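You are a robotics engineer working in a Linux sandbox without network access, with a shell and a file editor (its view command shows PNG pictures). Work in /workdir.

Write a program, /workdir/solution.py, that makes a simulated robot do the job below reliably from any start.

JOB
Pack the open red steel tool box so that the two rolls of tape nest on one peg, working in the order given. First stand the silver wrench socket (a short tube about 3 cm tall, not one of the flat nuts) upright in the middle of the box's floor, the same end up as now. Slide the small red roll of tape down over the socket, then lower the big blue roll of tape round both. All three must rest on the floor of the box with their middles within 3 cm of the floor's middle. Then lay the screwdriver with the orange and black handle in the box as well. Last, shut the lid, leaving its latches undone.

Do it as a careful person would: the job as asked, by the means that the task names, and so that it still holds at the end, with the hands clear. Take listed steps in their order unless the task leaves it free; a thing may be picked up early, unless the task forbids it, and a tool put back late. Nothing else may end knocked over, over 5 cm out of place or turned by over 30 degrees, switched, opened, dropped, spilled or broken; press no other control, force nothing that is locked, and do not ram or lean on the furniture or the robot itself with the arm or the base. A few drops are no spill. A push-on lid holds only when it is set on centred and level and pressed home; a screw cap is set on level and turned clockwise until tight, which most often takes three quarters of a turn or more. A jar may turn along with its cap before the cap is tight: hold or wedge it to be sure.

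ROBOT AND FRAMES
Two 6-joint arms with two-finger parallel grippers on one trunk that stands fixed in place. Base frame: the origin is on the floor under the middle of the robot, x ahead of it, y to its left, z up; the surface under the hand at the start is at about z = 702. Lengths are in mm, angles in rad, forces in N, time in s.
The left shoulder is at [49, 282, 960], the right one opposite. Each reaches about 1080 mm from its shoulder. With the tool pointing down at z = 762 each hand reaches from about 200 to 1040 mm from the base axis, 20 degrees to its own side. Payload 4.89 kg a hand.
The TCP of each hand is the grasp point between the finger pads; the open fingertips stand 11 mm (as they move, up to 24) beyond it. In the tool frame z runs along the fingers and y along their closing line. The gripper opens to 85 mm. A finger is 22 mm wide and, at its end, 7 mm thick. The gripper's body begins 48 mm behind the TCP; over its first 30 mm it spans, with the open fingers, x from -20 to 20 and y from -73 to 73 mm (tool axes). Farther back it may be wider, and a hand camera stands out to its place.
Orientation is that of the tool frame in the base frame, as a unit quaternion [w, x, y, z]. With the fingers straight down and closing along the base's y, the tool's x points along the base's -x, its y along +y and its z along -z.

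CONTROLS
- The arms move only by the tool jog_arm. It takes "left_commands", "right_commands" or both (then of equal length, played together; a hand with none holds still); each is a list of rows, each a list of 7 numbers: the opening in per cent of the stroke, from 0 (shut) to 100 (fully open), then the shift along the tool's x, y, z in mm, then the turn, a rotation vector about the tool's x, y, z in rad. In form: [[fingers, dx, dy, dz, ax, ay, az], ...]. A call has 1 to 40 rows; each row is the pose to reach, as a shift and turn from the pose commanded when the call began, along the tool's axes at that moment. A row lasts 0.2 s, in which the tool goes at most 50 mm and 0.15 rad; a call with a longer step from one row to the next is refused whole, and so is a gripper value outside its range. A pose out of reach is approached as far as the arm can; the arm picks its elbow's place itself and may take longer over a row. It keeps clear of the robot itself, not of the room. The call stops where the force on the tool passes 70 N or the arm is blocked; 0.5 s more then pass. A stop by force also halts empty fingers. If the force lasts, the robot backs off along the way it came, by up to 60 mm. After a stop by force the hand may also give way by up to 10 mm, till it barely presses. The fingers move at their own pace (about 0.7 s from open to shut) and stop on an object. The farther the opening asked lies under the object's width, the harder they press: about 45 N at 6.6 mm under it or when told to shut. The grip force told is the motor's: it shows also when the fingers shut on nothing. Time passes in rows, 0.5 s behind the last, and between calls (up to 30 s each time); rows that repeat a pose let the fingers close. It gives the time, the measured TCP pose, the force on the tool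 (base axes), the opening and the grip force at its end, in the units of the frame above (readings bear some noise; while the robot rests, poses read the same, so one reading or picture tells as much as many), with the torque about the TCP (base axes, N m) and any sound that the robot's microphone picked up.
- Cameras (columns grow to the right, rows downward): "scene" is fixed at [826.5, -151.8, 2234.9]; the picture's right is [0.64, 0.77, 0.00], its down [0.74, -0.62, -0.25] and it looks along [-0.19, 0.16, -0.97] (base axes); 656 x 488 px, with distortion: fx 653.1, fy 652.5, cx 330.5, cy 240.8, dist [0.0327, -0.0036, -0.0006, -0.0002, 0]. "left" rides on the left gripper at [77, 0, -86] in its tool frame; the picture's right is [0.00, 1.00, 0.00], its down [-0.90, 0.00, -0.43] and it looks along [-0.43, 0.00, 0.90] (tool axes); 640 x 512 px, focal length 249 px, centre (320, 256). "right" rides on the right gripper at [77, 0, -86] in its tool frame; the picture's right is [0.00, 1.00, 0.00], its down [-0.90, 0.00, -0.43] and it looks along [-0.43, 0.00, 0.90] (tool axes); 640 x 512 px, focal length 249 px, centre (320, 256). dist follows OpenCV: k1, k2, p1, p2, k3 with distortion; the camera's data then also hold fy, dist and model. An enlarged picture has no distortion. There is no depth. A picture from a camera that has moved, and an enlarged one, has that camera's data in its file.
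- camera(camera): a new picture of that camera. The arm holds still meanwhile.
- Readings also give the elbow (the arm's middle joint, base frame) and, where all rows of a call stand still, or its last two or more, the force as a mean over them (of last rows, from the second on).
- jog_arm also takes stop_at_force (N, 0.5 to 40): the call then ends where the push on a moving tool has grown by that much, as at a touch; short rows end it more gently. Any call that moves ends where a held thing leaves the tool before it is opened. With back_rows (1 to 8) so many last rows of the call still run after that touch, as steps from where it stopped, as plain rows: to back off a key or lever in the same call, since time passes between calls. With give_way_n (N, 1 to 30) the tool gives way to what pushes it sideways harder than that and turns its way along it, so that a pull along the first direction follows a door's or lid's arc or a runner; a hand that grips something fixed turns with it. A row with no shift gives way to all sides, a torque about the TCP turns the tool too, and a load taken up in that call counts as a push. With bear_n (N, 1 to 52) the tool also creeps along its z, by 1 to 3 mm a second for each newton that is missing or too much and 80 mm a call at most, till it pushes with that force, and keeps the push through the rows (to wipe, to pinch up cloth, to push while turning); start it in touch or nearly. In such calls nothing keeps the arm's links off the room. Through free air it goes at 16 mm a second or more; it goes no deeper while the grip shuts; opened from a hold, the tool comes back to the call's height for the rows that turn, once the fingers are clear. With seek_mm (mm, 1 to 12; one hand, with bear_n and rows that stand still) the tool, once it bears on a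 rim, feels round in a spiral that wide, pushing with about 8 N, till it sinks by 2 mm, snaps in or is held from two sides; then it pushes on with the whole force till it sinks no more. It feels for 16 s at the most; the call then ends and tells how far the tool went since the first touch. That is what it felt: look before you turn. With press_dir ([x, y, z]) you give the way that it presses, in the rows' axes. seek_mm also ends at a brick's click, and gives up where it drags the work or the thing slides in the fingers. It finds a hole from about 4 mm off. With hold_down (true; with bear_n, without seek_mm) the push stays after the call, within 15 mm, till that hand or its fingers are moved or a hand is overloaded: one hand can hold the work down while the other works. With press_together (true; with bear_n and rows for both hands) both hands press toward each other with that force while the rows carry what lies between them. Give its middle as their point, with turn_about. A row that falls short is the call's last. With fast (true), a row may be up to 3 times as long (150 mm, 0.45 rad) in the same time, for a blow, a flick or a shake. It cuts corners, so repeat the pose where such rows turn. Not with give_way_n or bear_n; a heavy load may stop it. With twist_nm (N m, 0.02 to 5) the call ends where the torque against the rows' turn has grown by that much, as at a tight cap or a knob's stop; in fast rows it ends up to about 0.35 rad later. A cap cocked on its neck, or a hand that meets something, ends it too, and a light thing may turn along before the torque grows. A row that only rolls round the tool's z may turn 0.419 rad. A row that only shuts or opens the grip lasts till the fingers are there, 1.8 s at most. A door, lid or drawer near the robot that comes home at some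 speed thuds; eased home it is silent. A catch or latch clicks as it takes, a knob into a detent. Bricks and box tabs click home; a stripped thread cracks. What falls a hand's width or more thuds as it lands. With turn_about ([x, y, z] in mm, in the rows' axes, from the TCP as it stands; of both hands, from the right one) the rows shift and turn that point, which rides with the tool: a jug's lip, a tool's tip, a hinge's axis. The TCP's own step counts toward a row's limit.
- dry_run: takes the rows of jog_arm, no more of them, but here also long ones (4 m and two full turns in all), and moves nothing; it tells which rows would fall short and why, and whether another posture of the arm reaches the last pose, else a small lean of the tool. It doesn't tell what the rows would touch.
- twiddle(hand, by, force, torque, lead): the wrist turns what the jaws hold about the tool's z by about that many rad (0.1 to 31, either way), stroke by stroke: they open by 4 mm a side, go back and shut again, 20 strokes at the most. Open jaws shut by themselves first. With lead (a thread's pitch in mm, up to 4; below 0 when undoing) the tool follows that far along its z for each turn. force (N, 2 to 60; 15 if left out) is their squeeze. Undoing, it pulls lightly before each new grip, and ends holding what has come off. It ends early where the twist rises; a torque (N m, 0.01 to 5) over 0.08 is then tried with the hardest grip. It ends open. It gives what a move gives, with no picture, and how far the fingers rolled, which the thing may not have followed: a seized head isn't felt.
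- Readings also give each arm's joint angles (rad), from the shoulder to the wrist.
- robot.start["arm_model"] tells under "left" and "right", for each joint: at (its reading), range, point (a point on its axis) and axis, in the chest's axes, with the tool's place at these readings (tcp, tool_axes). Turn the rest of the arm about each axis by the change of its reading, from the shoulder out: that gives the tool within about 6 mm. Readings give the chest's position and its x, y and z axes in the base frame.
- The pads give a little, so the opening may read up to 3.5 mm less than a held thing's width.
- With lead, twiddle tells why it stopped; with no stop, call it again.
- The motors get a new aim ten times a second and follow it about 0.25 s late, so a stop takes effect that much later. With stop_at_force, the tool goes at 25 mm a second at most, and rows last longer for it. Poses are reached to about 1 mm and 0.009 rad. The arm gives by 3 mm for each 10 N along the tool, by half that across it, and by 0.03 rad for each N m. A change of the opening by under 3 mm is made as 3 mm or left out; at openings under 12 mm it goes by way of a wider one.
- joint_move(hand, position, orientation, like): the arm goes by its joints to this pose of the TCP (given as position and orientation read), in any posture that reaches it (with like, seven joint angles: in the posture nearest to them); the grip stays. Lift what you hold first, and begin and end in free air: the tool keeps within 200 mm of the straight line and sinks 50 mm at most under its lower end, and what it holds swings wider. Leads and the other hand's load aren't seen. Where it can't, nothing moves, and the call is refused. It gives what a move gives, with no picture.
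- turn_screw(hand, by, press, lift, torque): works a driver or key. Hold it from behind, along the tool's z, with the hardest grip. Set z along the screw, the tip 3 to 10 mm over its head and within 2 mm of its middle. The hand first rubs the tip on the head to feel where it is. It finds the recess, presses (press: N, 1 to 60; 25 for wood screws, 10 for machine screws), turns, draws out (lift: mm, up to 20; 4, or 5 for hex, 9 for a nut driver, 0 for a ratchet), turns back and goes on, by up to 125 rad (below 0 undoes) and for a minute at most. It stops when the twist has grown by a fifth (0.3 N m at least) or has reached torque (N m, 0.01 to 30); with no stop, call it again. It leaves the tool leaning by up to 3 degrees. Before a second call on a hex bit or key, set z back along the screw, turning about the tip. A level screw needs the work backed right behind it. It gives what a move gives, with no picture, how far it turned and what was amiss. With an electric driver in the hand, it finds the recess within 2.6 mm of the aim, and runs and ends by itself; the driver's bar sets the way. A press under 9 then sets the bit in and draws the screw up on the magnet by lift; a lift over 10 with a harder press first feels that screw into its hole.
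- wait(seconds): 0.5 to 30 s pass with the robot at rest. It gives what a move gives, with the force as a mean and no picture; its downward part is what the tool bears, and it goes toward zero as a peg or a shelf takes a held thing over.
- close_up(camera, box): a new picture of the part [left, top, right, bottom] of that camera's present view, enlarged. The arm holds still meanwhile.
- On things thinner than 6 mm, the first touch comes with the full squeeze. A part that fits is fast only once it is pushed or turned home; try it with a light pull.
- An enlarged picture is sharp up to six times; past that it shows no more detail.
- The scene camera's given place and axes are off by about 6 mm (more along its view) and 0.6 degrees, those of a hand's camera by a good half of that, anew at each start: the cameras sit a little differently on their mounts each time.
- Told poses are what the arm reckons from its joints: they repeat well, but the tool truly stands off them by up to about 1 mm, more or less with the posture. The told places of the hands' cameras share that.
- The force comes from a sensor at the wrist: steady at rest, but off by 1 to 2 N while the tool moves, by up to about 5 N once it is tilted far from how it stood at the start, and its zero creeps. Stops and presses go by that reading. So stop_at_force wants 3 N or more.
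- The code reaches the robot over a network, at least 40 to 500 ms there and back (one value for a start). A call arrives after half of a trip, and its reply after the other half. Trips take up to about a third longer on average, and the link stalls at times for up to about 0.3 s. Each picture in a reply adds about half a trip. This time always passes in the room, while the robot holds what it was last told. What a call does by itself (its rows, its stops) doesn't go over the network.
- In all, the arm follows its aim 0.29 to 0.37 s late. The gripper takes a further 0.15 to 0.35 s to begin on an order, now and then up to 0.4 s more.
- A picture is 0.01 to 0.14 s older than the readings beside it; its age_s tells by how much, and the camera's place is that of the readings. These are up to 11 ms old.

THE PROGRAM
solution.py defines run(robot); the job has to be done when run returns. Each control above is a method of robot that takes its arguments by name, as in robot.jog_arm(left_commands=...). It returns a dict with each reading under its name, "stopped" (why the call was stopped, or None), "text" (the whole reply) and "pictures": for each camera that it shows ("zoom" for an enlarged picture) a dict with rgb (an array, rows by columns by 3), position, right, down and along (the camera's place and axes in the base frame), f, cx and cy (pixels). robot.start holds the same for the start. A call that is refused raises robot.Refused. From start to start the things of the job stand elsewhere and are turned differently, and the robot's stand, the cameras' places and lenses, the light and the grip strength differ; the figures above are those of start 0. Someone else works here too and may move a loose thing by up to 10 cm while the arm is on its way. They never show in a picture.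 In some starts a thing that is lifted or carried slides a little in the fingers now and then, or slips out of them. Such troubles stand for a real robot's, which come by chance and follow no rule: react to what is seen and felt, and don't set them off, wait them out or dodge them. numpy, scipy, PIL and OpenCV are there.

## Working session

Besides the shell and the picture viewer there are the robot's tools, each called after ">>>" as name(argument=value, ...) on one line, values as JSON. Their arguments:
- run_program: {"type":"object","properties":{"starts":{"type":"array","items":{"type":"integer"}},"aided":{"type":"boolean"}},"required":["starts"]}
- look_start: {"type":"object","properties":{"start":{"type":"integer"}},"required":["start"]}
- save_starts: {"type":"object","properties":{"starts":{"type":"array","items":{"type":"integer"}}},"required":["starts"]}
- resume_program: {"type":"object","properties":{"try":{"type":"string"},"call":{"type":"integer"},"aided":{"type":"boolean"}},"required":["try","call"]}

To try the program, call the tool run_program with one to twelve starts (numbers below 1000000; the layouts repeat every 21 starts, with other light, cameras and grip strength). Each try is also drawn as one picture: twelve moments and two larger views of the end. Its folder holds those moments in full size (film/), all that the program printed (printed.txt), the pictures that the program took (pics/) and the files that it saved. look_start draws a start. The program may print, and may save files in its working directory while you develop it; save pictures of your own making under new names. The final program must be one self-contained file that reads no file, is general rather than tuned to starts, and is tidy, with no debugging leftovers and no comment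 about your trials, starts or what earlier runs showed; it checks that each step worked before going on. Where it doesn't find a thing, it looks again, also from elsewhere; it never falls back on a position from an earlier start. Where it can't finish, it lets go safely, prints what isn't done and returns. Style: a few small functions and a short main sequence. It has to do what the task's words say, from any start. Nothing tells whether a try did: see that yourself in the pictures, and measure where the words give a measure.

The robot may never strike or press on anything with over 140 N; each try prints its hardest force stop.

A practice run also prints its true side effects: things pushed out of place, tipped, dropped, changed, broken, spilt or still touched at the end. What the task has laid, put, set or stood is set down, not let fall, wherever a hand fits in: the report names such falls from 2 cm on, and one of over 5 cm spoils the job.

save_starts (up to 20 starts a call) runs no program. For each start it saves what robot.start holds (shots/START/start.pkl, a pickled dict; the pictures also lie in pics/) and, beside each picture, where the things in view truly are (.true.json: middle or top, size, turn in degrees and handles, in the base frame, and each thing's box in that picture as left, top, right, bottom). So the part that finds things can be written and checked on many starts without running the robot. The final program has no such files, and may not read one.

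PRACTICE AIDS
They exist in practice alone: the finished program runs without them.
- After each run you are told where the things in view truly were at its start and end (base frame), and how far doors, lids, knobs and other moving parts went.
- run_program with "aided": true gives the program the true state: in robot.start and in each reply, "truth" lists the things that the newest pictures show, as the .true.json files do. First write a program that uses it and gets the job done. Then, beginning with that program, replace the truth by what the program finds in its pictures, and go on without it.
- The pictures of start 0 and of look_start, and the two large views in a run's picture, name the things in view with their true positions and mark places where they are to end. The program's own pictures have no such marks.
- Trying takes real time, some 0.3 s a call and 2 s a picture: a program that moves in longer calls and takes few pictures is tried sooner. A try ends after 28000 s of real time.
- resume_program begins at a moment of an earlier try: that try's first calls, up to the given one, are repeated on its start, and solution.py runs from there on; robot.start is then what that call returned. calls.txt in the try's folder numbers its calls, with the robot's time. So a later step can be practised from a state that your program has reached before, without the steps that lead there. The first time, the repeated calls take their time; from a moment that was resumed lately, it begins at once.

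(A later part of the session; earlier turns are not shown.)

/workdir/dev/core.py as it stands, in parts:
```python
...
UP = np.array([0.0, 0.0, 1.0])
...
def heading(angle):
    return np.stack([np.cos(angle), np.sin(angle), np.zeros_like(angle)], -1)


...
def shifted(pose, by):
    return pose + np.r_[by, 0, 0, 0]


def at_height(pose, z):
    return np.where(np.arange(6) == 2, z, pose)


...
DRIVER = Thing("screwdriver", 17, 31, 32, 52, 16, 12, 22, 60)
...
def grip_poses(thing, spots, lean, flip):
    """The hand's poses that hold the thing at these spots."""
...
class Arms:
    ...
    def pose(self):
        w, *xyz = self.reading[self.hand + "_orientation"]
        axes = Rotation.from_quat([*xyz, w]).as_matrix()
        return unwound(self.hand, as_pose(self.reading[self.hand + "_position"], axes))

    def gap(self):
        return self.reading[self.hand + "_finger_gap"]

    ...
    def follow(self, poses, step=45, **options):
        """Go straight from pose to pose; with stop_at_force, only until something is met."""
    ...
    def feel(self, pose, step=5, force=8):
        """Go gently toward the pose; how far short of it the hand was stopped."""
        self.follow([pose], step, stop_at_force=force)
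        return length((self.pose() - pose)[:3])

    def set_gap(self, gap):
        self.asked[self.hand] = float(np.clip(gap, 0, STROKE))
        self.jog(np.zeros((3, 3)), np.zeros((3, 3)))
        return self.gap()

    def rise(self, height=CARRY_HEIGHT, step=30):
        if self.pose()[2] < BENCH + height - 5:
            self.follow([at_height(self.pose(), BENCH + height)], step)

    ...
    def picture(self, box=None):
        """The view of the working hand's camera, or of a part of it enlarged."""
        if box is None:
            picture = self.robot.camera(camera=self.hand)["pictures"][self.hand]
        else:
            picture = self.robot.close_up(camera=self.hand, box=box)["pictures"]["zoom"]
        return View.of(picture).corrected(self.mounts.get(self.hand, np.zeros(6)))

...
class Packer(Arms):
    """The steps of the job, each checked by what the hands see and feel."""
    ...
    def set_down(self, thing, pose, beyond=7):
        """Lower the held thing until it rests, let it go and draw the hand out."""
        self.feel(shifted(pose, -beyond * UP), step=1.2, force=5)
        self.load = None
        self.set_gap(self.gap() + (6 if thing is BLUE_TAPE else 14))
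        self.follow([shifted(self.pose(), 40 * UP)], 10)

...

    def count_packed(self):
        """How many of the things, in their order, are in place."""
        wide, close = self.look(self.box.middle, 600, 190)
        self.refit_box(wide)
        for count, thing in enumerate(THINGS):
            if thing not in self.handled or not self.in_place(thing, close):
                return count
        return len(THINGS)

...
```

```bash
cd /workdir/dev && for d in ../runs/024_start*; do echo "== ${d##*start} $(tail -1 $d/out.txt)"; grep -E "!!|CHAOS|socket_stance (lying|inv)|STOP|done|WARN|Error|count_packed|best_move" $d/out.txt | grep -v "held thing left\|slipped out" | sed -E 's/ +[0-9]+ #[0-9]+ //; s/best_move Move.(.*) (left|right) grip .([0-9.-]+ [0-9.-]+ [0-9.-]+).*/[\1 \3]/; s/count_packed /=/; s/pose.*//' | tr '\n' ' '; echo; done
```

```text
== 10 cpu 94 calls 468
[socket 492.6 62.3 734.4] =1 [red tape 319.7 3.7 727.0]    CHAOS ('red tape', 3) 11 =2 [blue tape 482.5 -291.0 729.9]    CHAOS ('blue tape', 2) 12 =0 [blue tape 751.3 148.6 732.9] =0 [red tape 721.5 239.1 730.0] =0 [socket 719.4 239.2 736.4] =1 [red tape 320.9 5.1 726.2] =2 [blue tape 495.7 -288.9 729.9] =3 [screwdriver 286.5 80.0 727.1]    CHAOS ('screwdriver', 2) 25 =3 [screwdriver 699.7 99.0 744.1] =4 done: the box is packed and shut 
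== 11 cpu 178 calls 588
[socket 457.0 -185.5 730.8] =1 [red tape 311.0 -145.0 724.2]    !! take: Mishap('the red tape has been moved')  =1 [red tape 402.6 -177.2 725.2]    CHAOS ('red tape', 3) 21 =2 [blue tape 344.7 -304.5 730.9]    CHAOS ('blue tape', 2) 10 =2 [blue tape 694.7 67.3 733.9] =3 [screwdriver 250.5 -36.5 727.1]    CHAOS ('screwdriver', 2) 12 =3 [screwdriver 713.6 250.2 746.1]    !! take: Mishap('the screwdriver has been moved')  =3 [screwdriver 713.6 249.8 746.1]    !! take: Trouble('the screwdriver could not be gripped')  =3 [screwdriver 710.2 249.6 749.9]    !! approach: Trouble('something is in the way of the screwdriver')  =3 [screwdriver 709.3 249.0 749.5]    !! travel: Trouble('the right hand finds no free way')  =3 [screwdriver 711.3 247.4 749.9]    !! travel: Trouble('the right hand finds no free way')  =3 [screwdriver 717.8 247.5 749.9]    !! approach: Trouble('something is in the way of the screwdriver')  =3 [screwdriver 710.4 245.2 749.9]    !! approach: Trouble('something is in the way of the screwdriver')  =3 [screwdriver 709.8 244.7 749.9] =4 done: the box is packed and shut 
== 12 cpu 61 calls 298
[socket 277.0 -206.5 730.8] =1 [red tape 297.5 -114.5 725.2]    CHAOS ('red tape', 2) 5 =1 [red tape 523.2 42.6 725.2] =2 [blue tape 442.7 -262.3 731.9]    !! take: Mishap('the blue tape has been moved')  =2 [blue tape 387.5 -246.2 730.9]    CHAOS ('blue tape', 3) 17 =3 [screwdriver 368.0 17.5 727.1]    CHAOS ('screwdriver', 2) 18 =4 done: the box is packed and shut 
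== 6 cpu 72 calls 357
[socket 285.4 -270.0 737.0] =1 [red tape 352.0 -306.0 725.2]    CHAOS ('red tape', 3) 15 =2 [blue tape 466.0 -448.2 730.9]    !! take: Mishap('the blue tape has been moved')  =2 [blue tape 456.6 -546.8 730.9]    CHAOS ('blue tape', 3) 16 =2 [blue tape 755.9 168.6 742.9]    !! take: Trouble('the blue tape could not be gripped')  =2 [blue tape 703.0 146.8 742.9]    !! take: Trouble('the blue tape could not be gripped')  =2 [blue tape 710.7 89.8 743.9] =3 [screwdriver 452.0 -21.5 727.1]    CHAOS ('screwdriver', 2) 14 =4 done: the box is packed and shut 
== 7 cpu 51 calls 218
[socket 407.5 -200.0 730.8] =1 [red tape 370.0 -427.4 725.3]    CHAOS ('red tape', 3) 10 =2 [blue tape 581.8 -439.4 730.9]    CHAOS ('blue tape', 2) 10 =3 [screwdriver 374.0 -53.0 728.1]    CHAOS ('screwdriver', 2) 9 =4 done: the box is packed and shut 
== 9 cpu 60 calls 291
[socket 382.5 -89.0 730.8] =1 [red tape 525.0 -191.0 724.2]    !! take: Mishap('the red tape has been moved')  =1 [red tape 434.6 -149.7 724.2]    CHAOS ('red tape', 2) 6 =1 [red tape 738.8 82.2 727.2] =2 [blue tape 424.2 -350.0 730.9]    CHAOS ('blue tape', 3) 19 =3 [screwdriver 355.5 -28.5 728.1]    CHAOS ('screwdriver', 2) 18 =4 done: the box is packed and shut 
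```

```bash
cd /workdir/dev && rm chaos.json; grep -E "best_move|count_packed 4|take gap" ../runs/023_start2/out.txt | tail -3 | cut -c1-200; cat > exp1.py <<'E'
import harness,core
from core import *
from harness import T,f
def main(robot):
    p=Packer(robot); p.hand='left'
    p.picture()
    for k in range(40):
        p.set_gap(52); p.picture(); t=T['cross screwdriver']; yaw=np.radians(t['yaw'])
        spot=np.r_[np.array(t['centre'][:2])-50*heading(yaw)[:2],705,yaw]
        if k==0: home=spot
        grip=grip_poses(DRIVER,spot,0,0); back=grip_poses(DRIVER,home,0,0)
        p.follow([at_height(grip,max(p.pose()[2],820))]); p.feel(grip); p.set_gap(0); print(k,p.gap(),t['centre'],t['yaw'])
        try:
            p.rise(); p.follow([shifted(p.pose(),[-30,0,0]),at_height(back,882)]); p.feel(shifted(back,10*UP)); p.set_down(DRIVER,back)
        except Mishap: print('SLIP'); p.set_gap(52); p.rise(); p.robot.wait(seconds=2); p.picture(); return
E
cat > ../solution.py <<'E'
import sys; sys.path.insert(0,'/workdir/dev')
import harness,exp1
def run(robot): harness.run(robot,exp1.main)
E
```

```text
   855 #375 best_move Move(screwdriver right grip [513.5 -33.5 727.1 7.7 0.00 0.00] rel [718.0 80.7 732.1 5.22 0.00 0.00])
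   888 #382 take gap 33.3 force 20.8
   938 #404 count_packed 4
```

```bash
cd /workdir/dev && grep "#404 look" ../runs/023_start2/out.txt | cut -c1-100; H=$(grep "#404 look" ../runs/023_start2/out.txt | awk '{print $4}'); sed -i "s/p.hand='left'/p.hand='$H'/; s/-50\*heading/-53*heading/" exp1.py; grep -n "p.hand" exp1.py
```

```text
   938 #404 look left [740.2 190.3] (600, 190)
5:    p=Packer(robot); p.hand='left'
```

>>> resume_program(try="023_start2", call=404, aided=true)

```text
start 2: the program ran to its end; ended at 977 s after 12 calls; force stops 0; side effects: cross screwdriver was let fall 3 cm into its place; picture: runs/025_start2/film.png
truly, at the start (base frame, mm): socket middle [543.0, 49.0, 716.0], turned 149.0 degrees; red tool box top [739.0, 189.0, 705.0], turned -91.0 degrees; insulating tape middle [384.0, -421.0, 711.0], turned -138.0 degrees; masking tape middle [362.0, -161.0, 714.0], turned -51.0 degrees; cross screwdriver middle [504.0, -86.0, 717.0], turned -101.0 degrees; tool box lid middle [905.0, 186.0, 896.0], turned to 100.0 degrees (shut 0.0, open 100.0); crimper anvil middle [574.0, 276.0, 819.0], slid to -0.0 (shut 0.0, open 11.0); left tool box latch middle [599.0, 332.0, 754.0], turned to 55.3 degrees (shut 0.0, open 60.0); crimper jaws middle [538.0, 272.0, 728.0], turned to -0.0 degrees (shut 0.0, open 6.0); rubber mallet middle [444.0, 247.0, 732.0], turned -127.0 degrees; corner bead crimper middle [554.0, 416.0, 746.0], turned -84.0 degrees; red tool box middle [739.0, 189.0, 740.0], turned -91.0 degrees; right tool box latch middle [592.0, 53.0, 752.0], turned to 60.0 degrees (shut 0.0, open 60.0); spark plugs carton middle [615.0, -125.0, 729.0], turned -99.0 degrees; blue brake pad box lid middle [633.0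, 537.0, 756.0], turned to -0.0 degrees (shut 0.0, open 150.0)
truly, at the end (base frame, mm): socket middle [740.0, 191.0, 719.0], turned -135.0 degrees; red tool box top [739.0, 189.0, 705.0], turned -91.0 degrees; insulating tape middle [742.0, 193.0, 714.0], turned -118.0 degrees; masking tape middle [744.0, 199.0, 717.0], turned -29.0 degrees; cross screwdriver middle [689.0, 119.0, 720.0], turned 121.0 degrees; tool box lid middle [905.0, 186.0, 896.0], turned to 100.0 degrees (shut 0.0, open 100.0); right tool box latch middle [592.0, 53.0, 752.0], turned to 60.0 degrees (shut 0.0, open 60.0); red tool box middle [739.0, 189.0, 740.0], turned -91.0 degrees; crimper anvil middle [574.0, 276.0, 819.0], slid to -0.0 (shut 0.0, open 11.0); spark plugs carton middle [615.0, -125.0, 729.0], turned -99.0 degrees; crimper jaws middle [538.0, 272.0, 728.0], turned to -0.0 degrees (shut 0.0, open 6.0); left tool box latch middle [599.0, 332.0, 754.0], turned to 55.4 degrees (shut 0.0, open 60.0); rubber stamp middle [870.0, -190.0, 741.0], turned -80.0 degrees; rubber mallet middle [444.0, 246.0, 732.0], turned -127.0 degrees; corner bead crimper middle [554.0, 416.0, 746.0], turned -84.0 degrees; fuel bottle cap middle [650.0, -700.0, 886.0], turned -90.0 degrees
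truly, parts that move: tool box lid turns from 0 (shut) to 100 (open) degrees: 100 at the start, 100 to 100 on the way, 100 at the end; crimper anvil slides from 0 (shut) to 11 (open) mm: -0 at the start, -0 to -0 on the way, -0 at the end; left tool box latch turns from 0 (shut) to 60 (open) degrees: 55.3 at the start, 55.3 to 55.4 on the way, 55.4 at the end; crimper jaws turns from 0 (shut) to 6 (open) degrees: -0 at the start, -0 to -0 on the way, -0 at the end; right tool box latch turns from 0 (shut) to 60 (open) degrees: 60 at the start, 60 to 60 on the way, 60 at the end; blue brake pad box lid turns from 0 (shut) to 150 (open) degrees: -0 at the start, -0 to -0 on the way, -0 at the end; white hub carton right flap turns from -90 (shut) to 176 (open) degrees: 175 at the start, 175 to 175 on the way, 175 at the end; green brake pad box lid turns from 0 (shut) to 150 (open) degrees: -0 at the start, -0 to -0 on the way, -0 at the end
```

```bash
cd /workdir/dev && cat ../runs/025_start2/out.txt | cut -c1-160
```

```text
0 33.3 [689.0, 126.0, 720.0] 119.0
   STOP stopped in row 5 (left hand): the held thing left the tool; the commanded pose is now the measured one
   !! follow: Mishap('a thing slipped out of the fingers') pose [714.9 79.4 853.7 2.08 -0.01 0.01] gap 0.0 t=969.6
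SLIP
cpu 0 calls 12
```

```bash
cd /workdir/dev && sed -n '/CHAOS (.screwdriver/,$p' ../runs/024_start11/out.txt | grep -v "look\|refit\|socket\|red tape\|blue tape\|trying\|count_p" | cut -c1-185 | head -48
```

```text
   CHAOS ('screwdriver', 2) 12
   STOP forced: the held thing left the tool
   !! follow: Mishap('a thing slipped out of the fingers') pose [782.1 299.3 881.7 0.50 0.00 0.00] gap 40.5 t=550.4
   570 #271 find 4v screwdriver (0.79 [714.1 249.7 718.0 3.24]) TRUE [668.0, 242.0, 762.0] tilt 30 yaw -170.0
   589 #280 find 4v screwdriver (0.78 [713.6 250.2 719.0 3.29]) TRUE [668.0, 242.0, 762.0] tilt 30 yaw -170.0
   589 #280 best_move Move(screwdriver left grip [713.6 250.2 746.1 6.43 0.00 0.00] rel [781.4 298.8 732.1 6.79 0.00 0.00])
   608 #284 find 1v screwdriver (0.72 [731.6 241.2 719.0 -0.09]) TRUE [668.0, 242.0, 762.0] tilt 30 yaw -170.0
   608 #284 still_there False TRUE [668.0, 242.0, 762.0] tilt 30 yaw -170.0
   !! take: Mishap('the screwdriver has been moved') pose [713.8 250.1 800.5 0.15 0.00 -0.00] gap 52.4 t=607.5
   629 #299 find 4v screwdriver (0.80 [714.1 249.3 719.0 3.24]) TRUE [668.0, 242.0, 762.0] tilt 30 yaw -170.0
   648 #308 find 4v screwdriver (0.78 [713.6 249.8 719.0 3.29]) TRUE [668.0, 242.0, 762.0] tilt 30 yaw -170.0
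   648 #308 best_move Move(screwdriver left grip [713.6 249.8 746.1 6.43 0.00 0.00] rel [781.5 298.4 732.1 6.78 0.00 0.00])
   670 #312 feel short 4.1 at [713.9 249.5 750.2] F [-0.1, 1.1, 2.2]
   !! take: Trouble('the screwdriver could not be gripped') pose [713.9 249.5 750.2 0.15 -0.01 0.00] gap 52.4 t=670.5
   692 #327 find 4v screwdriver (0.79 [713.9 249.6 720.0 3.24]) TRUE [667.0, 243.0, 762.0] tilt 31 yaw -170.0
   712 #336 find 4v screwdriver (0.77 [713.4 250.1 720.0 3.29]) TRUE [667.0, 243.0, 762.0] tilt 31 yaw -170.0
   712 #336 best_move Move(screwdriver right grip [710.2 249.6 749.9 3.29 0.00 0.30] rel [699.3 72.1 734.9 0.50 0.00 0.30])
   743 #341 feel short 2.3 at [710.8 249.7 752.1] F [0.9, 1.1, 4.3]
   744 #342 take gap 31.9 force 21.8
   761 #346 feel short 10.5 at [699.6 72.2 754.4] F [-0.5, -0.2, -0.6]
   !! approach: Trouble('something is in the way of the screwdriver') pose [699.6 72.2 754.4 0.50 -0.00 0.30] gap 31.9 t=760.8
   777 #350 feel short 12.4 at [710.3 250.4 755.3] F [2.0, 0.7, 1.5]
   808 #368 find 4v screwdriver (0.80 [713.5 249.1 719.0 3.23]) TRUE [667.0, 243.0, 762.0] tilt 32 yaw -171.0
   828 #377 find 4v screwdriver (0.77 [713.5 249.6 719.0 3.28]) TRUE [667.0, 243.0, 762.0] tilt 32 yaw -171.0
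   828 #377 best_move Move(screwdriver right grip [709.3 249.0 749.5 3.28 0.00 0.40] rel [719.3 306.3 735.5 4.17 0.00 0.40])
   856 #382 feel short 3.1 at [708.6 249.4 752.5] F [0.8, 0.9, 6.5]
   858 #383 take gap 31.9 force 22.3
   !! travel: Trouble('the right hand finds no free way') pose [709.0 248.9 875.8 3.28 0.00 0.40] gap 31.9 t=860.2
   871 #388 feel short 12.8 at [709.3 248.6 755.3] F [2.1, 1.7, 1.0]
   902 #406 find 4v screwdriver (0.79 [715.1 247.4 720.0 3.23]) TRUE [668.0, 241.0, 762.0] tilt 31 yaw -170.0
   921 #415 find 4v screwdriver (0.77 [714.6 247.9 720.0 3.29]) TRUE [668.0, 241.0, 762.0] tilt 31 yaw -170.0
   921 #415 best_move Move(screwdriver right grip [711.3 247.4 749.9 3.29 0.00 0.30] rel [700.3 297.7 734.9 4.34 0.00 0.30])
   949 #420 feel short 2.5 at [711.2 247.7 752.4] F [1.1, 0.8, 3.5]
   951 #421 take gap 31.9 force 21.9
   !! travel: Trouble('the right hand finds no free way') pose [711.8 247.8 877.2 3.29 0.00 0.30] gap 31.9 t=952.8
   963 #425 feel short 12.2 at [711.5 248.1 755.1] F [1.8, 0.9, 0.2]
   993 #443 find 4v screwdriver (0.79 [715.1 246.0 720.0 3.26]) TRUE [669.0, 239.0, 762.0] tilt 31 yaw -169.0
  1012 #452 find 4v screwdriver (0.77 [714.6 247.0 720.0 3.30]) TRUE [669.0, 239.0, 762.0] tilt 31 yaw -169.0
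  1012 #452 best_move Move(screwdriver left grip [717.8 247.5 749.9 6.45 0.00 0.30] rel [760.0 302.4 734.9 8.4 0.00 0.30])
  1034 #456 feel short 2.5 at [717.9 248.3 752.3] F [0.1, 0.9, 2.6]
  1036 #457 take gap 31.9 force 22.1
  1050 #461 feel short 9.2 at [760.0 302.2 753.1] F [-0.1, 0.4, -0.6]
   !! approach: Trouble('something is in the way of the screwdriver') pose [760.0 302.2 753.1 2.07 0.00 0.30] gap 31.9 t=1050.1
  1064 #465 feel short 12.8 at [717.4 247.3 755.7] F [-0.6, -0.4, 1.2]
  1090 #482 find 4v screwdriver (0.79 [714.2 244.7 721.0 3.24]) TRUE [668.0, 239.0, 762.0] tilt 31 yaw -170.0
  1109 #491 find 4v screwdriver (0.76 [713.7 245.7 720.0 3.29]) TRUE [668.0, 239.0, 762.0] tilt 31 yaw -170.0
  1109 #491 best_move Move(screwdriver right grip [710.4 245.2 749.9 3.29 0.00 0.30] rel [783.3 69.7 734.9 2.77 0.00 0.30])
  1136 #496 feel short 2.6 at [710.9 246.1 752.2] F [1.5, 2.0, 2.7]
```

```bash
cd /workdir/dev; ls -la; wc -l p*.py; cat p0_head.py p1_geom.py
```

```text
total 390164
drwxr-xr-x 4 agent agent      4096 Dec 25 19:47 .
drwxr-xr-x 7 agent agent      4096 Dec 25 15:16 ..
drwxr-xr-x 2 agent agent      4096 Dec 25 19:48 __pycache__
-rw-r--r-- 1 agent agent   1898225 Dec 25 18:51 a.png
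-rw-r--r-- 1 agent agent      8235 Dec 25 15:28 aided.py
-rw-r--r-- 1 agent agent   2355992 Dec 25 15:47 b.png
-rw-r--r-- 1 agent agent      1693 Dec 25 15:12 base.py
-rw-r--r-- 1 agent agent      1936 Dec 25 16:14 collect.py
-rw-r--r-- 1 agent agent      1524 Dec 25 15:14 common.py
-rw-r--r-- 1 agent agent     54819 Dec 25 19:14 core.py
-rw-r--r-- 1 agent agent       246 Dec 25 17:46 ed.py
-rw-r--r-- 1 agent agent       799 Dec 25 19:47 exp1.py
-rw-r--r-- 1 agent agent      5439 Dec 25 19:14 harness.py
-rw-r--r-- 1 agent agent       788 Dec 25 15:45 logs.py
-rw-r--r-- 1 agent agent        43 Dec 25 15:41 mk.sh
-rw-r--r-- 1 agent agent      1645 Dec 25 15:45 mounts.pkl
drwxr-xr-x 2 agent agent      4096 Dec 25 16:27 old
-rw-r--r-- 1 agent agent      1273 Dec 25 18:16 p0_head.py
-rw-r--r-- 1 agent agent      8484 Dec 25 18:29 p1_geom.py
-rw-r--r-- 1 agent agent      8815 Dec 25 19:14 p2_plan.py
-rw-r--r-- 1 agent agent      4284 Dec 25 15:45 p4_view.py
-rw-r--r-- 1 agent agent     12719 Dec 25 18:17 p5_find.py
-rw-r--r-- 1 agent agent      6199 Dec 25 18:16 p6_arms.py
-rw-r--r-- 1 agent agent     13045 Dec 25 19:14 p7_job.py
-rw-r--r-- 1 agent agent      2009 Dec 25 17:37 raw_stance.py
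-rw-r--r-- 1 agent agent       231 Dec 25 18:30 rep.sh
-rw-r--r-- 1 agent agent   1987122 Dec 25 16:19 sc0.png
-rw-r--r-- 1 agent agent   1942599 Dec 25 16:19 sc1.png
-rw-r--r-- 1 agent agent   2004034 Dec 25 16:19 sc2.png
-rw-r--r-- 1 agent agent   3498685 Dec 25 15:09 sc3.png
-rw-r--r-- 1 agent agent 196676954 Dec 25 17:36 sock_cands.pkl
-rw-r--r-- 1 agent agent 188810230 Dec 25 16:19 stances.pkl
-rw-r--r-- 1 agent agent       741 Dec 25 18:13 t_50.py
-rw-r--r-- 1 agent agent      1386 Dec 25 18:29 t_62.py
-rw-r--r-- 1 agent agent       694 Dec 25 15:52 t_box.py
-rw-r--r-- 1 agent agent       934 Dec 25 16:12 t_box2.py
-rw-r--r-- 1 agent agent      1276 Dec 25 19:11 t_box3.py
-rw-r--r-- 1 agent agent       387 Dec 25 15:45 t_cal.py
-rw-r--r-- 1 agent agent      1318 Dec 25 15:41 t_cal2.py
-rw-r--r-- 1 agent agent       558 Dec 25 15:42 t_cal3.py
-rw-r--r-- 1 agent agent      1155 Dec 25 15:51 t_clut.py
-rw-r--r-- 1 agent agent       962 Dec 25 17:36 t_false.py
-rw-r--r-- 1 agent agent       482 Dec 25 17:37 t_false2.py
-rw-r--r-- 1 agent agent       536 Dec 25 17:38 t_false3.py
-rw-r--r-- 1 agent agent      1206 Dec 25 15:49 t_find.py
-rw-r--r-- 1 agent agent       605 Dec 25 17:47 t_front.py
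-rw-r--r-- 1 agent agent       885 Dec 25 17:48 t_lid.py
-rw-r--r-- 1 agent agent      1145 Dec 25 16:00 t_misc.py
-rw-r--r-- 1 agent agent      1179 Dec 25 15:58 t_plan.py
-rw-r--r-- 1 agent agent      2338 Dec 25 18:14 t_rank.py
-rw-r--r-- 1 agent agent       789 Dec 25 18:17 t_rank2.py
-rw-r--r-- 1 agent agent       599 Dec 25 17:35 t_route.py
-rw-r--r-- 1 agent agent       690 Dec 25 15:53 t_sock.py
-rw-r--r-- 1 agent agent       640 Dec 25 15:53 t_sock2.py
-rw-r--r-- 1 agent agent      1130 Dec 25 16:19 t_stance0.py
-rw-r--r-- 1 agent agent       653 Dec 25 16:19 t_stance1.py
-rw-r--r-- 1 agent agent      1973 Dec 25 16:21 t_stance2.py
-rw-r--r-- 1 agent agent       595 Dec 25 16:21 t_stance3.py
-rw-r--r-- 1 agent agent      1261 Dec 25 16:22 t_stance4.py
-rw-r--r-- 1 agent agent       452 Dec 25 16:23 t_stance5.py
-rw-r--r-- 1 agent agent       569 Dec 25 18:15 t_vant.py
   38 p0_head.py
  221 p1_geom.py
  179 p2_plan.py
   88 p4_view.py
  261 p5_find.py
  131 p6_arms.py
  287 p7_job.py
 1205 total
"""Pack the tool box: socket, red tape round it, blue tape round both, screwdriver, lid.

Lengths are in mm and angles in rad.  A hand pose is [x, y, z, yaw, lean_x, lean_y]: the tool
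points straight down, is leaned about its own level axes and then turned about the vertical.
"""
from collections import Counter
from contextlib import suppress
from dataclasses import dataclass, replace
from itertools import combinations, product

import cv2
import numpy as np
from scipy import ndimage, optimize
from scipy.spatial.transform import Rotation

UP = np.array([0.0, 0.0, 1.0])
TOOL_DOWN = np.diag([-1.0, 1.0, -1.0])
CAMERA_PLACE = np.array([77.0, 0.0, -86.0])
CAMERA_AXES = np.array([[0, -0.902, -0.432], [1, 0, 0], [0, -0.432, 0.902]])
SIDE = {"left": 1, "right": -1}
OTHER = {"left": "right", "right": "left"}
STROKE, LID_GAP = 85.2, 60
BENCH = 702.0
LOOK_HEIGHT, CARRY_HEIGHT = 385, 180            # of the hand over the bench
LOOK_TURNS = np.outer(np.radians([-135, -45, 45, 135]), [0, 0, 0, 1, 0, 0])

BOX_DEPTH, BOX_LENGTH, BOX_RIM, BOX_FLOOR = 240, 382, 76, 3
HINGE, LID_REACH, LID_SKIRT = 123, 243, 22


class Trouble(Exception):
    """A step that could not be done."""


class Mishap(Trouble):
    """A trouble that is no fault of the way the step was tried."""


# ---------------------------------------------------------------- geometry

def turn(vector):
    """Rotation matrices for rotation vectors of any leading shape."""
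    vector = np.asarray(vector, float)
    return Rotation.from_rotvec(vector.reshape(-1, 3)).as_matrix().reshape(vector.shape + (3,))


def heading(angle):
    return np.stack([np.cos(angle), np.sin(angle), np.zeros_like(angle)], -1)


def wrap(angle):
    return (angle + np.pi) % (2 * np.pi) - np.pi


def length(vector):
    return np.linalg.norm(vector, axis=-1)


def apart(one, other):
    """The level distance between places."""
    return length(one[..., :2] - other[..., :2])


def first(items):
    return items[0]


def tool_axes(pose):
    return turn(pose[..., 3:4] * UP) @ turn(pose[..., [4, 5, 3]] * [1, 1, 0]) @ TOOL_DOWN


def as_pose(position, axes):
    _, _, z, w = Rotation.from_matrix(axes @ TOOL_DOWN).as_quat()
    yaw = 2 * np.arctan2(z, w)
    lean = Rotation.from_matrix(turn(-yaw * UP) @ axes @ TOOL_DOWN).as_rotvec()
    return np.r_[position, yaw, lean[:2]]


def shifted(pose, by):
    return pose + np.r_[by, 0, 0, 0]


def at_height(pose, z):
    return np.where(np.arange(6) == 2, z, pose)


def interpolate(poses, step, turn_step):
    """The poses after the first one, with enough between them to keep each step short."""
    path = []
    for a, b in zip(poses, poses[1:]):
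        steps = int(max(length((b - a)[:3]) / step, length((b - a)[3:]) / turn_step)) + 1
        path.extend(np.linspace(a, b, steps + 1)[1:])


def slab(origin, axes, *spans):
    """A cuboid as (middle, axes, half size), from its span along each of the axes."""
    spans = np.array(spans, float)
    return origin + axes @ spans.mean(1), axes, np.ptp(spans, axis=1) / 2


def slab_distance(points, slabs):
    distance = np.inf
    for middle, axes, half in slabs:
        over = np.abs((points - middle) @ axes) - half
        distance = np.minimum(distance, length(np.maximum(over, 0)) + np.minimum(over.max(-1), 0))
    return distance


@dataclass
class Box:
    """The tool box; its x points from the middle to the hinge, its y along the hinge."""
    middle: np.ndarray
    yaw: float
    opening: float

    @property
    def axes(self):
        return turn(self.yaw * UP)

    def point(self, local):
        return self.middle + np.asarray(local) @ self.axes.T

    def local(self, points):
        return (points[..., :3] - self.middle) @ self.axes

    def holds(self, point):
        """Whether the point is over the box's floor."""
        x, y, _ = abs(self.local(point))
        return x < BOX_DEPTH / 2 and y < BOX_LENGTH / 2

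    def lid(self, opening):
        """The hinge and the lid's axes: when it is shut, they are those of the box."""
        return self.point([HINGE, 0, BOX_RIM]), self.axes @ turn([0, opening, 0])

    def slabs(self):
        """The walls, the latches, the lid and its handle."""
        x, y = BOX_DEPTH / 2, BOX_LENGTH / 2
        spans = []
        for s in (-1, 1):
            spans += [((s * (x - 2), s * x), (-y, y), (0, BOX_RIM)),
                      ((-x, x), (s * (y - 2), s * y), (0, BOX_RIM)),
                      ((-x - 46, -x), (s * 126, s * 154), (40, 68))]
        lid = self.lid(self.opening)
        return [*(slab(self.middle, self.axes, *span) for span in spans),
                slab(*lid, (-LID_REACH - 8, 0), (-y, y), (0, LID_SKIRT)),
                slab(*lid, (-130, -116), (-65, 65), (0, 55))]

    def surroundings(self):
        """Slabs for whatever may stand close round the box."""
        x, y = BOX_DEPTH / 2 + 10, BOX_LENGTH / 2 + 10
        return [slab(self.middle, self.axes, *span, (0, 150)) for s in (-1, 1) for span in
                (((s * x, s * (x + 140)), (-y, y)), ((-x, x), (s * y, s * (y + 140))))]


# ---------------------------------------------------------------- the robot's body

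BEAM = slab(np.zeros(3), np.eye(3), (-140, 160), (-560, 560), (700, 800))


def arm_base(hand):
    return np.array([60.0, 420.0 * SIDE[hand], 960.0])


def fingertip(gap):
    """How far the fingertips stand beyond the TCP at this opening."""
    return np.sqrt(57 ** 2 - (gap / 2 - 6) ** 2) - 33


def gripper_balls(gap):
    """Balls (x, y, z, radius) in the tool's frame that cover the hand and its camera."""
    y, z = gap / 2, fingertip(gap)
    knuckle, shoulder = np.array([0, y + 19, z - 49, 14]), [0, 54 + 0.14 * gap, -64 - gap / 4, 14]
    finger = [[7, y + 4, z - 4, 4], [-7, y + 4, z - 4, 4], [4, y + 7, z - 14, 7],
              [-4, y + 7, z - 14, 7], [0, y + 7, z - 28, 10], [0, y + 6, z - 48, 19],
              *np.linspace(knuckle, shoulder, 3), [0, 20, -80, 28]]
    body = [[0, 0, depth, 41] for depth in (-130, -170, -210, -242, -270)]
    fittings = [[-42, 0, -98, 24], [81, 0, -97, 20], [55, 0, -110, 10]]
    return np.vstack([finger, np.multiply(finger, [1, -1, 1, 1]), body, fittings])


def wrist_place(hand, poses):
    """Where the wrist is at these poses, and the bearing of the arm's plane."""
    wrist = poses[..., :3] - 242 * tool_axes(poses)[..., 2]
    x, y, _ = np.moveaxis(wrist - arm_base(hand), -1, 0)
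    return wrist, np.arctan2(y, x) + SIDE[hand] * np.arcsin(np.minimum(134 / np.hypot(x, y), 1))


def arm_balls(hand, poses):
    """Middles and radii of balls that cover the arm, and whether it reaches the poses."""
    base, axes = arm_base(hand), tool_axes(poses)
    wrist, bearing = wrist_place(hand, poses)
    out, across = heading(bearing), heading(bearing + np.pi / 2)
    link = np.cross(axes[..., 2], across)
    bend = length(link)
    link = link / bend[..., None]
    inward = -SIDE[hand] * across
    corner = wrist - 100 * link
    ahead, up = ((corner - base) * out).sum(-1), (corner - base)[..., 2]
    span = np.hypot(ahead, up)
    cosine = np.clip((425 ** 2 + span ** 2 - 392 ** 2) / (2 * 425 * span), -1, 1)
    rise = (np.arctan2(up, ahead) + np.arccos(cosine))[..., None]
    elbow = base + 425 * (np.cos(rise) * out + np.sin(rise) * UP)
    reached = ((span > 230) & (span < 806) & (ahead > 60) & (bend > 0.4)
               & ((link * axes[..., 0]).sum(-1) < np.cos(0.25)))
    links = [(corner - 22 * link, wrist - 45 * link, 3, 43),
             (corner - 45 * inward, corner - 145 * inward, 3, 46),
             (corner - 127 * inward, elbow, 10, 48),
             (base + 138 * inward, elbow + 138 * inward, 6, 68)]
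    middles = np.concatenate([np.linspace(a, b, n, axis=-2) for a, b, n, _ in links], -2)
    return middles, np.concatenate([[radius] * n for _, _, n, radius in links]), reached


def carried(poses, balls):
    """Where balls that ride on the tool are at these poses."""
    return poses[..., None, :3] + balls[:, :3] @ np.swapaxes(tool_axes(poses), -1, -2)


def body_balls(hand, poses, balls):
    """Middles and radii of the tool's balls and the arm's, and whether the poses are reached."""
    arm, radii, reached = arm_balls(hand, poses)
    reached &= (arm[..., 2] - radii).min(-1) > BENCH + 95
    return np.concatenate([carried(poses, balls), arm], -2), np.r_[balls[:, 3], radii], reached


def unwound(hand, pose):
    """The same pose, with the yaw that the wrist reaches without passing its end stop."""
    bearing = wrist_place(hand, pose)[1]
    return np.r_[pose[:3], bearing + wrap(pose[3] - bearing), pose[4:]]


def parking(hand):
    return np.array([440.0, 680.0 * SIDE[hand], 1200.0, 0, 0, 0])


def clearance(hand, poses, balls, slabs, margin=30):
    """The least room between the arm and the slabs or the parked arm; -inf out of reach."""
    middles, radii, reached = body_balls(hand, poses, balls)
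    room = slab_distance(middles, [BEAM, *slabs])
    parked = body_balls(OTHER[hand], parking(OTHER[hand]), gripper_balls(STROKE))
    for middle, radius in zip(*parked[:2]):
        if radius > 40:
            room = np.minimum(room, length(middles - middle) - radius - margin)
    return np.where(reached, (room - radii).min(-1), -np.inf)


def vantage(hand, place):
    """The pose, as nearly above the place as may be, at which the hand can turn round."""
    base = arm_base(hand)[:2]
    far = apart(place, base)
    nearest = base + (place[:2] - base) * np.clip(far, 310, 810) / far
    for xy in np.linspace(nearest, [500, 300 * SIDE[hand]], 40):
        pose = np.r_[xy, BENCH + LOOK_HEIGHT, 0, 0, 0]
        pose[3] = wrist_place(hand, pose)[1]
        if clearance(hand, pose + LOOK_TURNS, gripper_balls(STROKE), []).min() > 5:
            break
    return pose
```

```bash
cd /workdir/dev; cat p7_job.py p8*.py 2>/dev/null
```

```text
# ---------------------------------------------------------------- the job

SEARCH_PLACES = [(400, -110), (720, 70), (400, -470), (720, -290), (400, 250), (720, 430),
                 (720, -650), (400, 610), (400, -830)]


class Packer(Arms):
    """The steps of the job, each checked by what the hands see and feel."""

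    def __init__(self, robot):
        super().__init__(robot)
        self.spots = {}         # where things were last seen or held
        self.homes = {}         # what stood round them where they were first found
        self.handled = set()    # things that the fingers may have touched
        self.packed = 0         # how many things, in their order, are in place
        self.failed = []        # hands and poses that did not work
        self.doubted = []       # spots where a close view missed the thing

    def prepare(self):
        for self.hand in SIDE:
            self.park()
        for hand in ("right", "left"):
            self.calibrate(hand)
        self.locate_box()

    def locate_box(self):
        score, box = find_box([self.overview()])
        for x, y in SEARCH_PLACES:
            if score > 40:
                self.box = box
                return self.refit_box(self.look(box.middle, 600)[0])
            score, box = find_box(self.look(np.array([x, y, BENCH]), 600)[0])
        raise Trouble("the tool box is not to be seen")

    def refit_box(self, views):
        guesses = [Box(self.box.point([x, y, 0]), self.box.yaw, self.box.opening + swing)
                   for x, y, swing in product((-50, 0, 50), (-50, 0, 50), (-0.08, 0.08))]
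        rough = max((fit_box(views, guess, 9, swing=True) for guess in guesses), key=first)[1]
        score, self.box = fit_box(views, rough, 2.5, swing=True)
        return score

    def hints(self, thing):
        """Places to look at: where it was last, where the scene camera sees it, then all round."""
        if thing in self.spots:
            yield self.spots[thing]
        if thing is not SOCKET:
            score, spot = find([self.overview()], thing, np.array([550, 0, BENCH]), 800)
            if score > 0.35:
                yield spot
        for x, y in SEARCH_PLACES:
            yield np.array([x, y, BENCH])
        for x, y in SEARCH_PLACES:
            yield np.array([x - 140, y - 170, BENCH])

    def locate(self, thing):
        """The thing's spot and the views that show it from right above."""
        misled = []
        for place in self.hints(thing):
            for radius in (250 if thing is SOCKET else 190, 190, 190, 190):
                place = np.r_[place[:2], BENCH]
                views, = self.look(place, radius)
                if thing is SOCKET:
                    score, spot = find_socket(views, place, 240, misled, thing in self.handled)
                else:
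                    score, spot = find(views, thing, place, 240, (0, 15, 30, 55))
                if apart(spot, place) < 30:
                    if score > 0.6:
                        return spot, views
                    misled.append(spot)
                if score < (0.2 if thing is SOCKET else 0.45):
                    break
                place = spot
        raise Trouble(f"the {thing.name} is not to be seen")

    def targets(self, thing):
        if thing is DRIVER:
            return driver_targets(self.box, self.spots[BLUE_TAPE])
        floor = self.box.point([0, 0, BOX_FLOOR])
        inside = floor if thing is SOCKET else self.spots[THINGS[THINGS.index(thing) - 1]]
        return any_way_round(np.r_[inside[:2], floor[2]])

    def take(self, move):
        thing, spot = move.thing, move.spot
        self.use(move.hand)
        self.set_gap(thing.opening)
        self.travel(at_height(move.grip, BENCH + CARRY_HEIGHT))
        self.feel(shifted(move.grip, 55 * UP))
        seen_before = any(apart(spot, other) < 5 for other in self.doubted)
        if not (seen_before or still_there(self.picture(), thing, spot)):
            self.doubted.append(spot)
            raise Mishap(f"the {thing.name} has been moved")
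        self.handled.add(thing)
        if self.feel(move.grip) > 4 or not -5 < self.set_gap(0) - thing.width < 9:
            raise Trouble(f"the {thing.name} could not be gripped")
        middles, radii = thing.balls(spot)
        self.load = np.column_stack([(middles - move.grip[:3]) @ tool_axes(move.grip), radii])

    def set_down(self, thing, pose, beyond=7):
        """Lower the held thing until it rests, let it go and draw the hand out."""
        self.feel(shifted(pose, -beyond * UP), step=1.2, force=5)
        self.load = None
        self.set_gap(self.gap() + (6 if thing is BLUE_TAPE else 14))
        self.follow([shifted(self.pose(), 40 * UP)], 10)

    def approach(self, thing, pose):
        """Bring the held thing to just over where it is to rest."""
        if self.feel(shifted(pose, 9 * UP), step=3, force=6) > (3 if thing.core else 8):
            raise Trouble(f"something is in the way of the {thing.name}")

    def put(self, move):
        thing, release = move.thing, move.release
        self.travel(at_height(release, BENCH + CARRY_HEIGHT))
        self.feel(shifted(release, 50 * UP))
        if thing.core:
            expected = move.target[:3] + (self.pose() - release)[:3]
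            score, seen = find([self.picture()], thing, expected, 20, (0, -8))
            if score > 0.5:
                release = shifted(release, expected - seen[:3])
                self.feel(shifted(release, 38 * UP))
        if thing is BLUE_TAPE and self.box.holds(release):
            return self.put_round(release, heading(move.target[3] + np.pi / 2))
        self.approach(thing, release)
        self.set_down(thing, release)

    def put_round(self, release, outward):
        """Set the blue roll down round the red one, though only a fingertip fits between them.

        It goes down far side first, and off centre toward the side on which it is held.
        """
        axes = turn(0.09 * np.cross(outward, UP)) @ tool_axes(release)
        release = as_pose(release[:3] + 9 * UP - 2 * outward, axes)
        self.approach(BLUE_TAPE, release)
        release = shifted(release, 7 * outward)
        self.approach(BLUE_TAPE, release)
        self.set_down(BLUE_TAPE, release, beyond=0)

    def let_go(self, move):
        """Set a held thing down where it was taken, or if there is no way back, where it is."""
        if self.load is not None:
            with suppress(Trouble):
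                self.travel(at_height(move.grip, BENCH + CARRY_HEIGHT))
        if self.load is not None:
            with suppress(Trouble):
                below = at_height(self.pose(), move.grip[2])
                self.feel(shifted(below, 12 * UP))
                self.set_down(move.thing, below)
        self.load = None
        self.set_gap(move.thing.opening)

    def carry(self, move):
        """Make the move; whatever happens, the hand ends empty."""
        try:
            self.take(move)
            self.put(move)
            self.spots[move.thing] = move.target
        except Trouble as trouble:
            if not isinstance(trouble, Mishap):
                self.failed.append((move.hand, move.grip if self.load is None else move.release))
            self.let_go(move)
            self.spots[move.thing] = self.pose()
            raise

    def pack(self, thing):
        spot, views = self.locate(thing)
        clutter = Clutter(views, spot, thing)
        self.homes.setdefault(thing, clutter)
        if thing is SOCKET and thing in self.handled:
            stance, spot[3] = socket_stance(views, spot), mouth_yaw(views, spot)
            if stance != "upright":
                return self.right_socket(spot, stance == "lying", clutter)
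        ways = level_ways(thing, spot, self.targets(thing))
        self.carry(best_move(thing, ways, self.box, clutter, clutter, self.failed))

    def unpack(self, thing):
        """Take the thing back to the bench, so that those before it can be put right."""
        spot, views = self.locate(thing)
        self.spots[thing] = spot
        if self.box.holds(spot):
            home, clutter = self.homes[thing], Clutter(views, spot, thing)
            targets = home.spot[None] if thing is DRIVER else any_way_round(home.spot)
            ways = level_ways(thing, spot, targets)
            self.carry(best_move(thing, ways, self.box, clutter, home, self.failed))

    def right_socket(self, spot, lying, clutter):
        """Tip the socket toward upright, or take it to where there is room for that."""
        home = self.homes[SOCKET]
        there = clutter if apart(spot, home.spot) < 120 else home
        places = [place for place in there.free_places() if not self.box.holds(place)]
        targets = np.vstack([any_way_round(place) for place in places[:8]])
        ways = [*tipping_ways(spot, lying, targets),
                *level_ways(LYING_SOCKET if lying else SOCKET, spot, targets, cost=15)]
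        self.carry(best_move(SOCKET, ways, self.box, clutter, there, self.failed))

    def in_place(self, thing, views):
        """Whether the thing rests on the box's floor as it should."""
        floor = self.box.point([0, 0, BOX_FLOOR])
        rises = (0,) if thing is SOCKET else (0, 15)
        score, spot = find(views, thing, floor, 190 if thing is DRIVER else 40, rises)
        if thing is SOCKET and score < 0.55:    # the red roll round it hides its outline
            score, spot = find(views, RED_TAPE, floor, 40)
        if score < 0.55:
            return False
        self.spots[thing] = spot
        if thing is SOCKET:
            return apart(spot, floor) < 14 and socket_stance(views, spot, sure=2) == "upright"
        if thing is DRIVER:
            return spot[2] < floor[2] + 14 and all(map(self.box.holds, thing.balls(spot)[0]))
        inside = self.spots[THINGS[THINGS.index(thing) - 1]]
        return apart(spot, floor) < 26 and apart(spot, inside) < 12 and spot[2] < floor[2] + 5

    def count_packed(self):
        """How many of the things, in their order, are in place."""
        wide, close = self.look(self.box.middle, 600, 190)
        self.refit_box(wide)
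        for count, thing in enumerate(THINGS):
            if thing not in self.handled or not self.in_place(thing, close):
                return count
        return len(THINGS)

    def fill_box(self):
        """Pack the first thing that is not in place, again and again, until all of them are."""
        troubles = Counter()
        for _ in range(24):
            early = [thing for thing in THINGS[self.packed + 1:]
                     if thing in self.spots and self.box.holds(self.spots[thing])]
            try:
                if early:
                    self.unpack(early[-1])
                else:
                    self.pack(THINGS[self.packed])
            except Trouble as trouble:
                troubles[str(trouble)] += 1
                if troubles[str(trouble)] > 5:
                    raise
                print("trying again:", trouble)
            self.packed = self.count_packed()
            if self.packed == len(THINGS):
                return
        raise Trouble("too many tries")

    def lower_lid(self, views):
        hand, poses, way_out = plan_lid(self.box, Clutter(views, self.box.middle, reach=330))
        self.use(hand)
        self.set_gap(LID_GAP)
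        self.travel(poses[0])
        if self.feel(poses[1]) > 4 or self.feel(poses[2]) > 8:
            raise Trouble("the fingers did not get round the lid's edge")
        self.follow(poses[3:-2], 20)
        self.follow(poses[-2:], 4, stop_at_force=15)
        under = self.pose()
        self.follow([shifted(under, way_out)], 1.5)
        self.follow([shifted(under, 1.7 * way_out + 54 * UP)], 15)
        self.box.opening = 0

    def lid_is_shut(self):
        """Whether the lid's top, near its front edge, lies as low as on a shut box."""
        front = self.box.point([-80, 0, 0])
        heights = relief(self.look(front, 200)[0], level_grid(front, 25, 1.25))
        return np.mean(abs(heights - BOX_RIM - LID_SKIRT) < 5) > 0.5

    def shut_lid(self):
        for _ in range(3):
            try:
                self.lower_lid(self.look(self.box.middle, 600)[0])
            except Trouble as trouble:
                print("trying again:", trouble)
                self.follow([shifted(self.pose(), -65 * tool_axes(self.pose())[:, 2])], 15)
            if self.lid_is_shut():
                return
            self.locate_box()
            if self.box.opening < 1:
                break
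        raise Trouble("the lid is not shut")


def run(robot):
    packer = Packer(robot)
    try:
        packer.prepare()
        packer.fill_box()
        packer.shut_lid()
        print("done: the box is packed and shut")
    except (Trouble, robot.Refused) as trouble:
        undone = [f"pack the {thing.name}" for thing in THINGS[packer.packed:]] + ["shut the lid"]
        print(f"not done: {', '.join(undone)} ({trouble})")
    with suppress(Trouble):
        packer.park()
```

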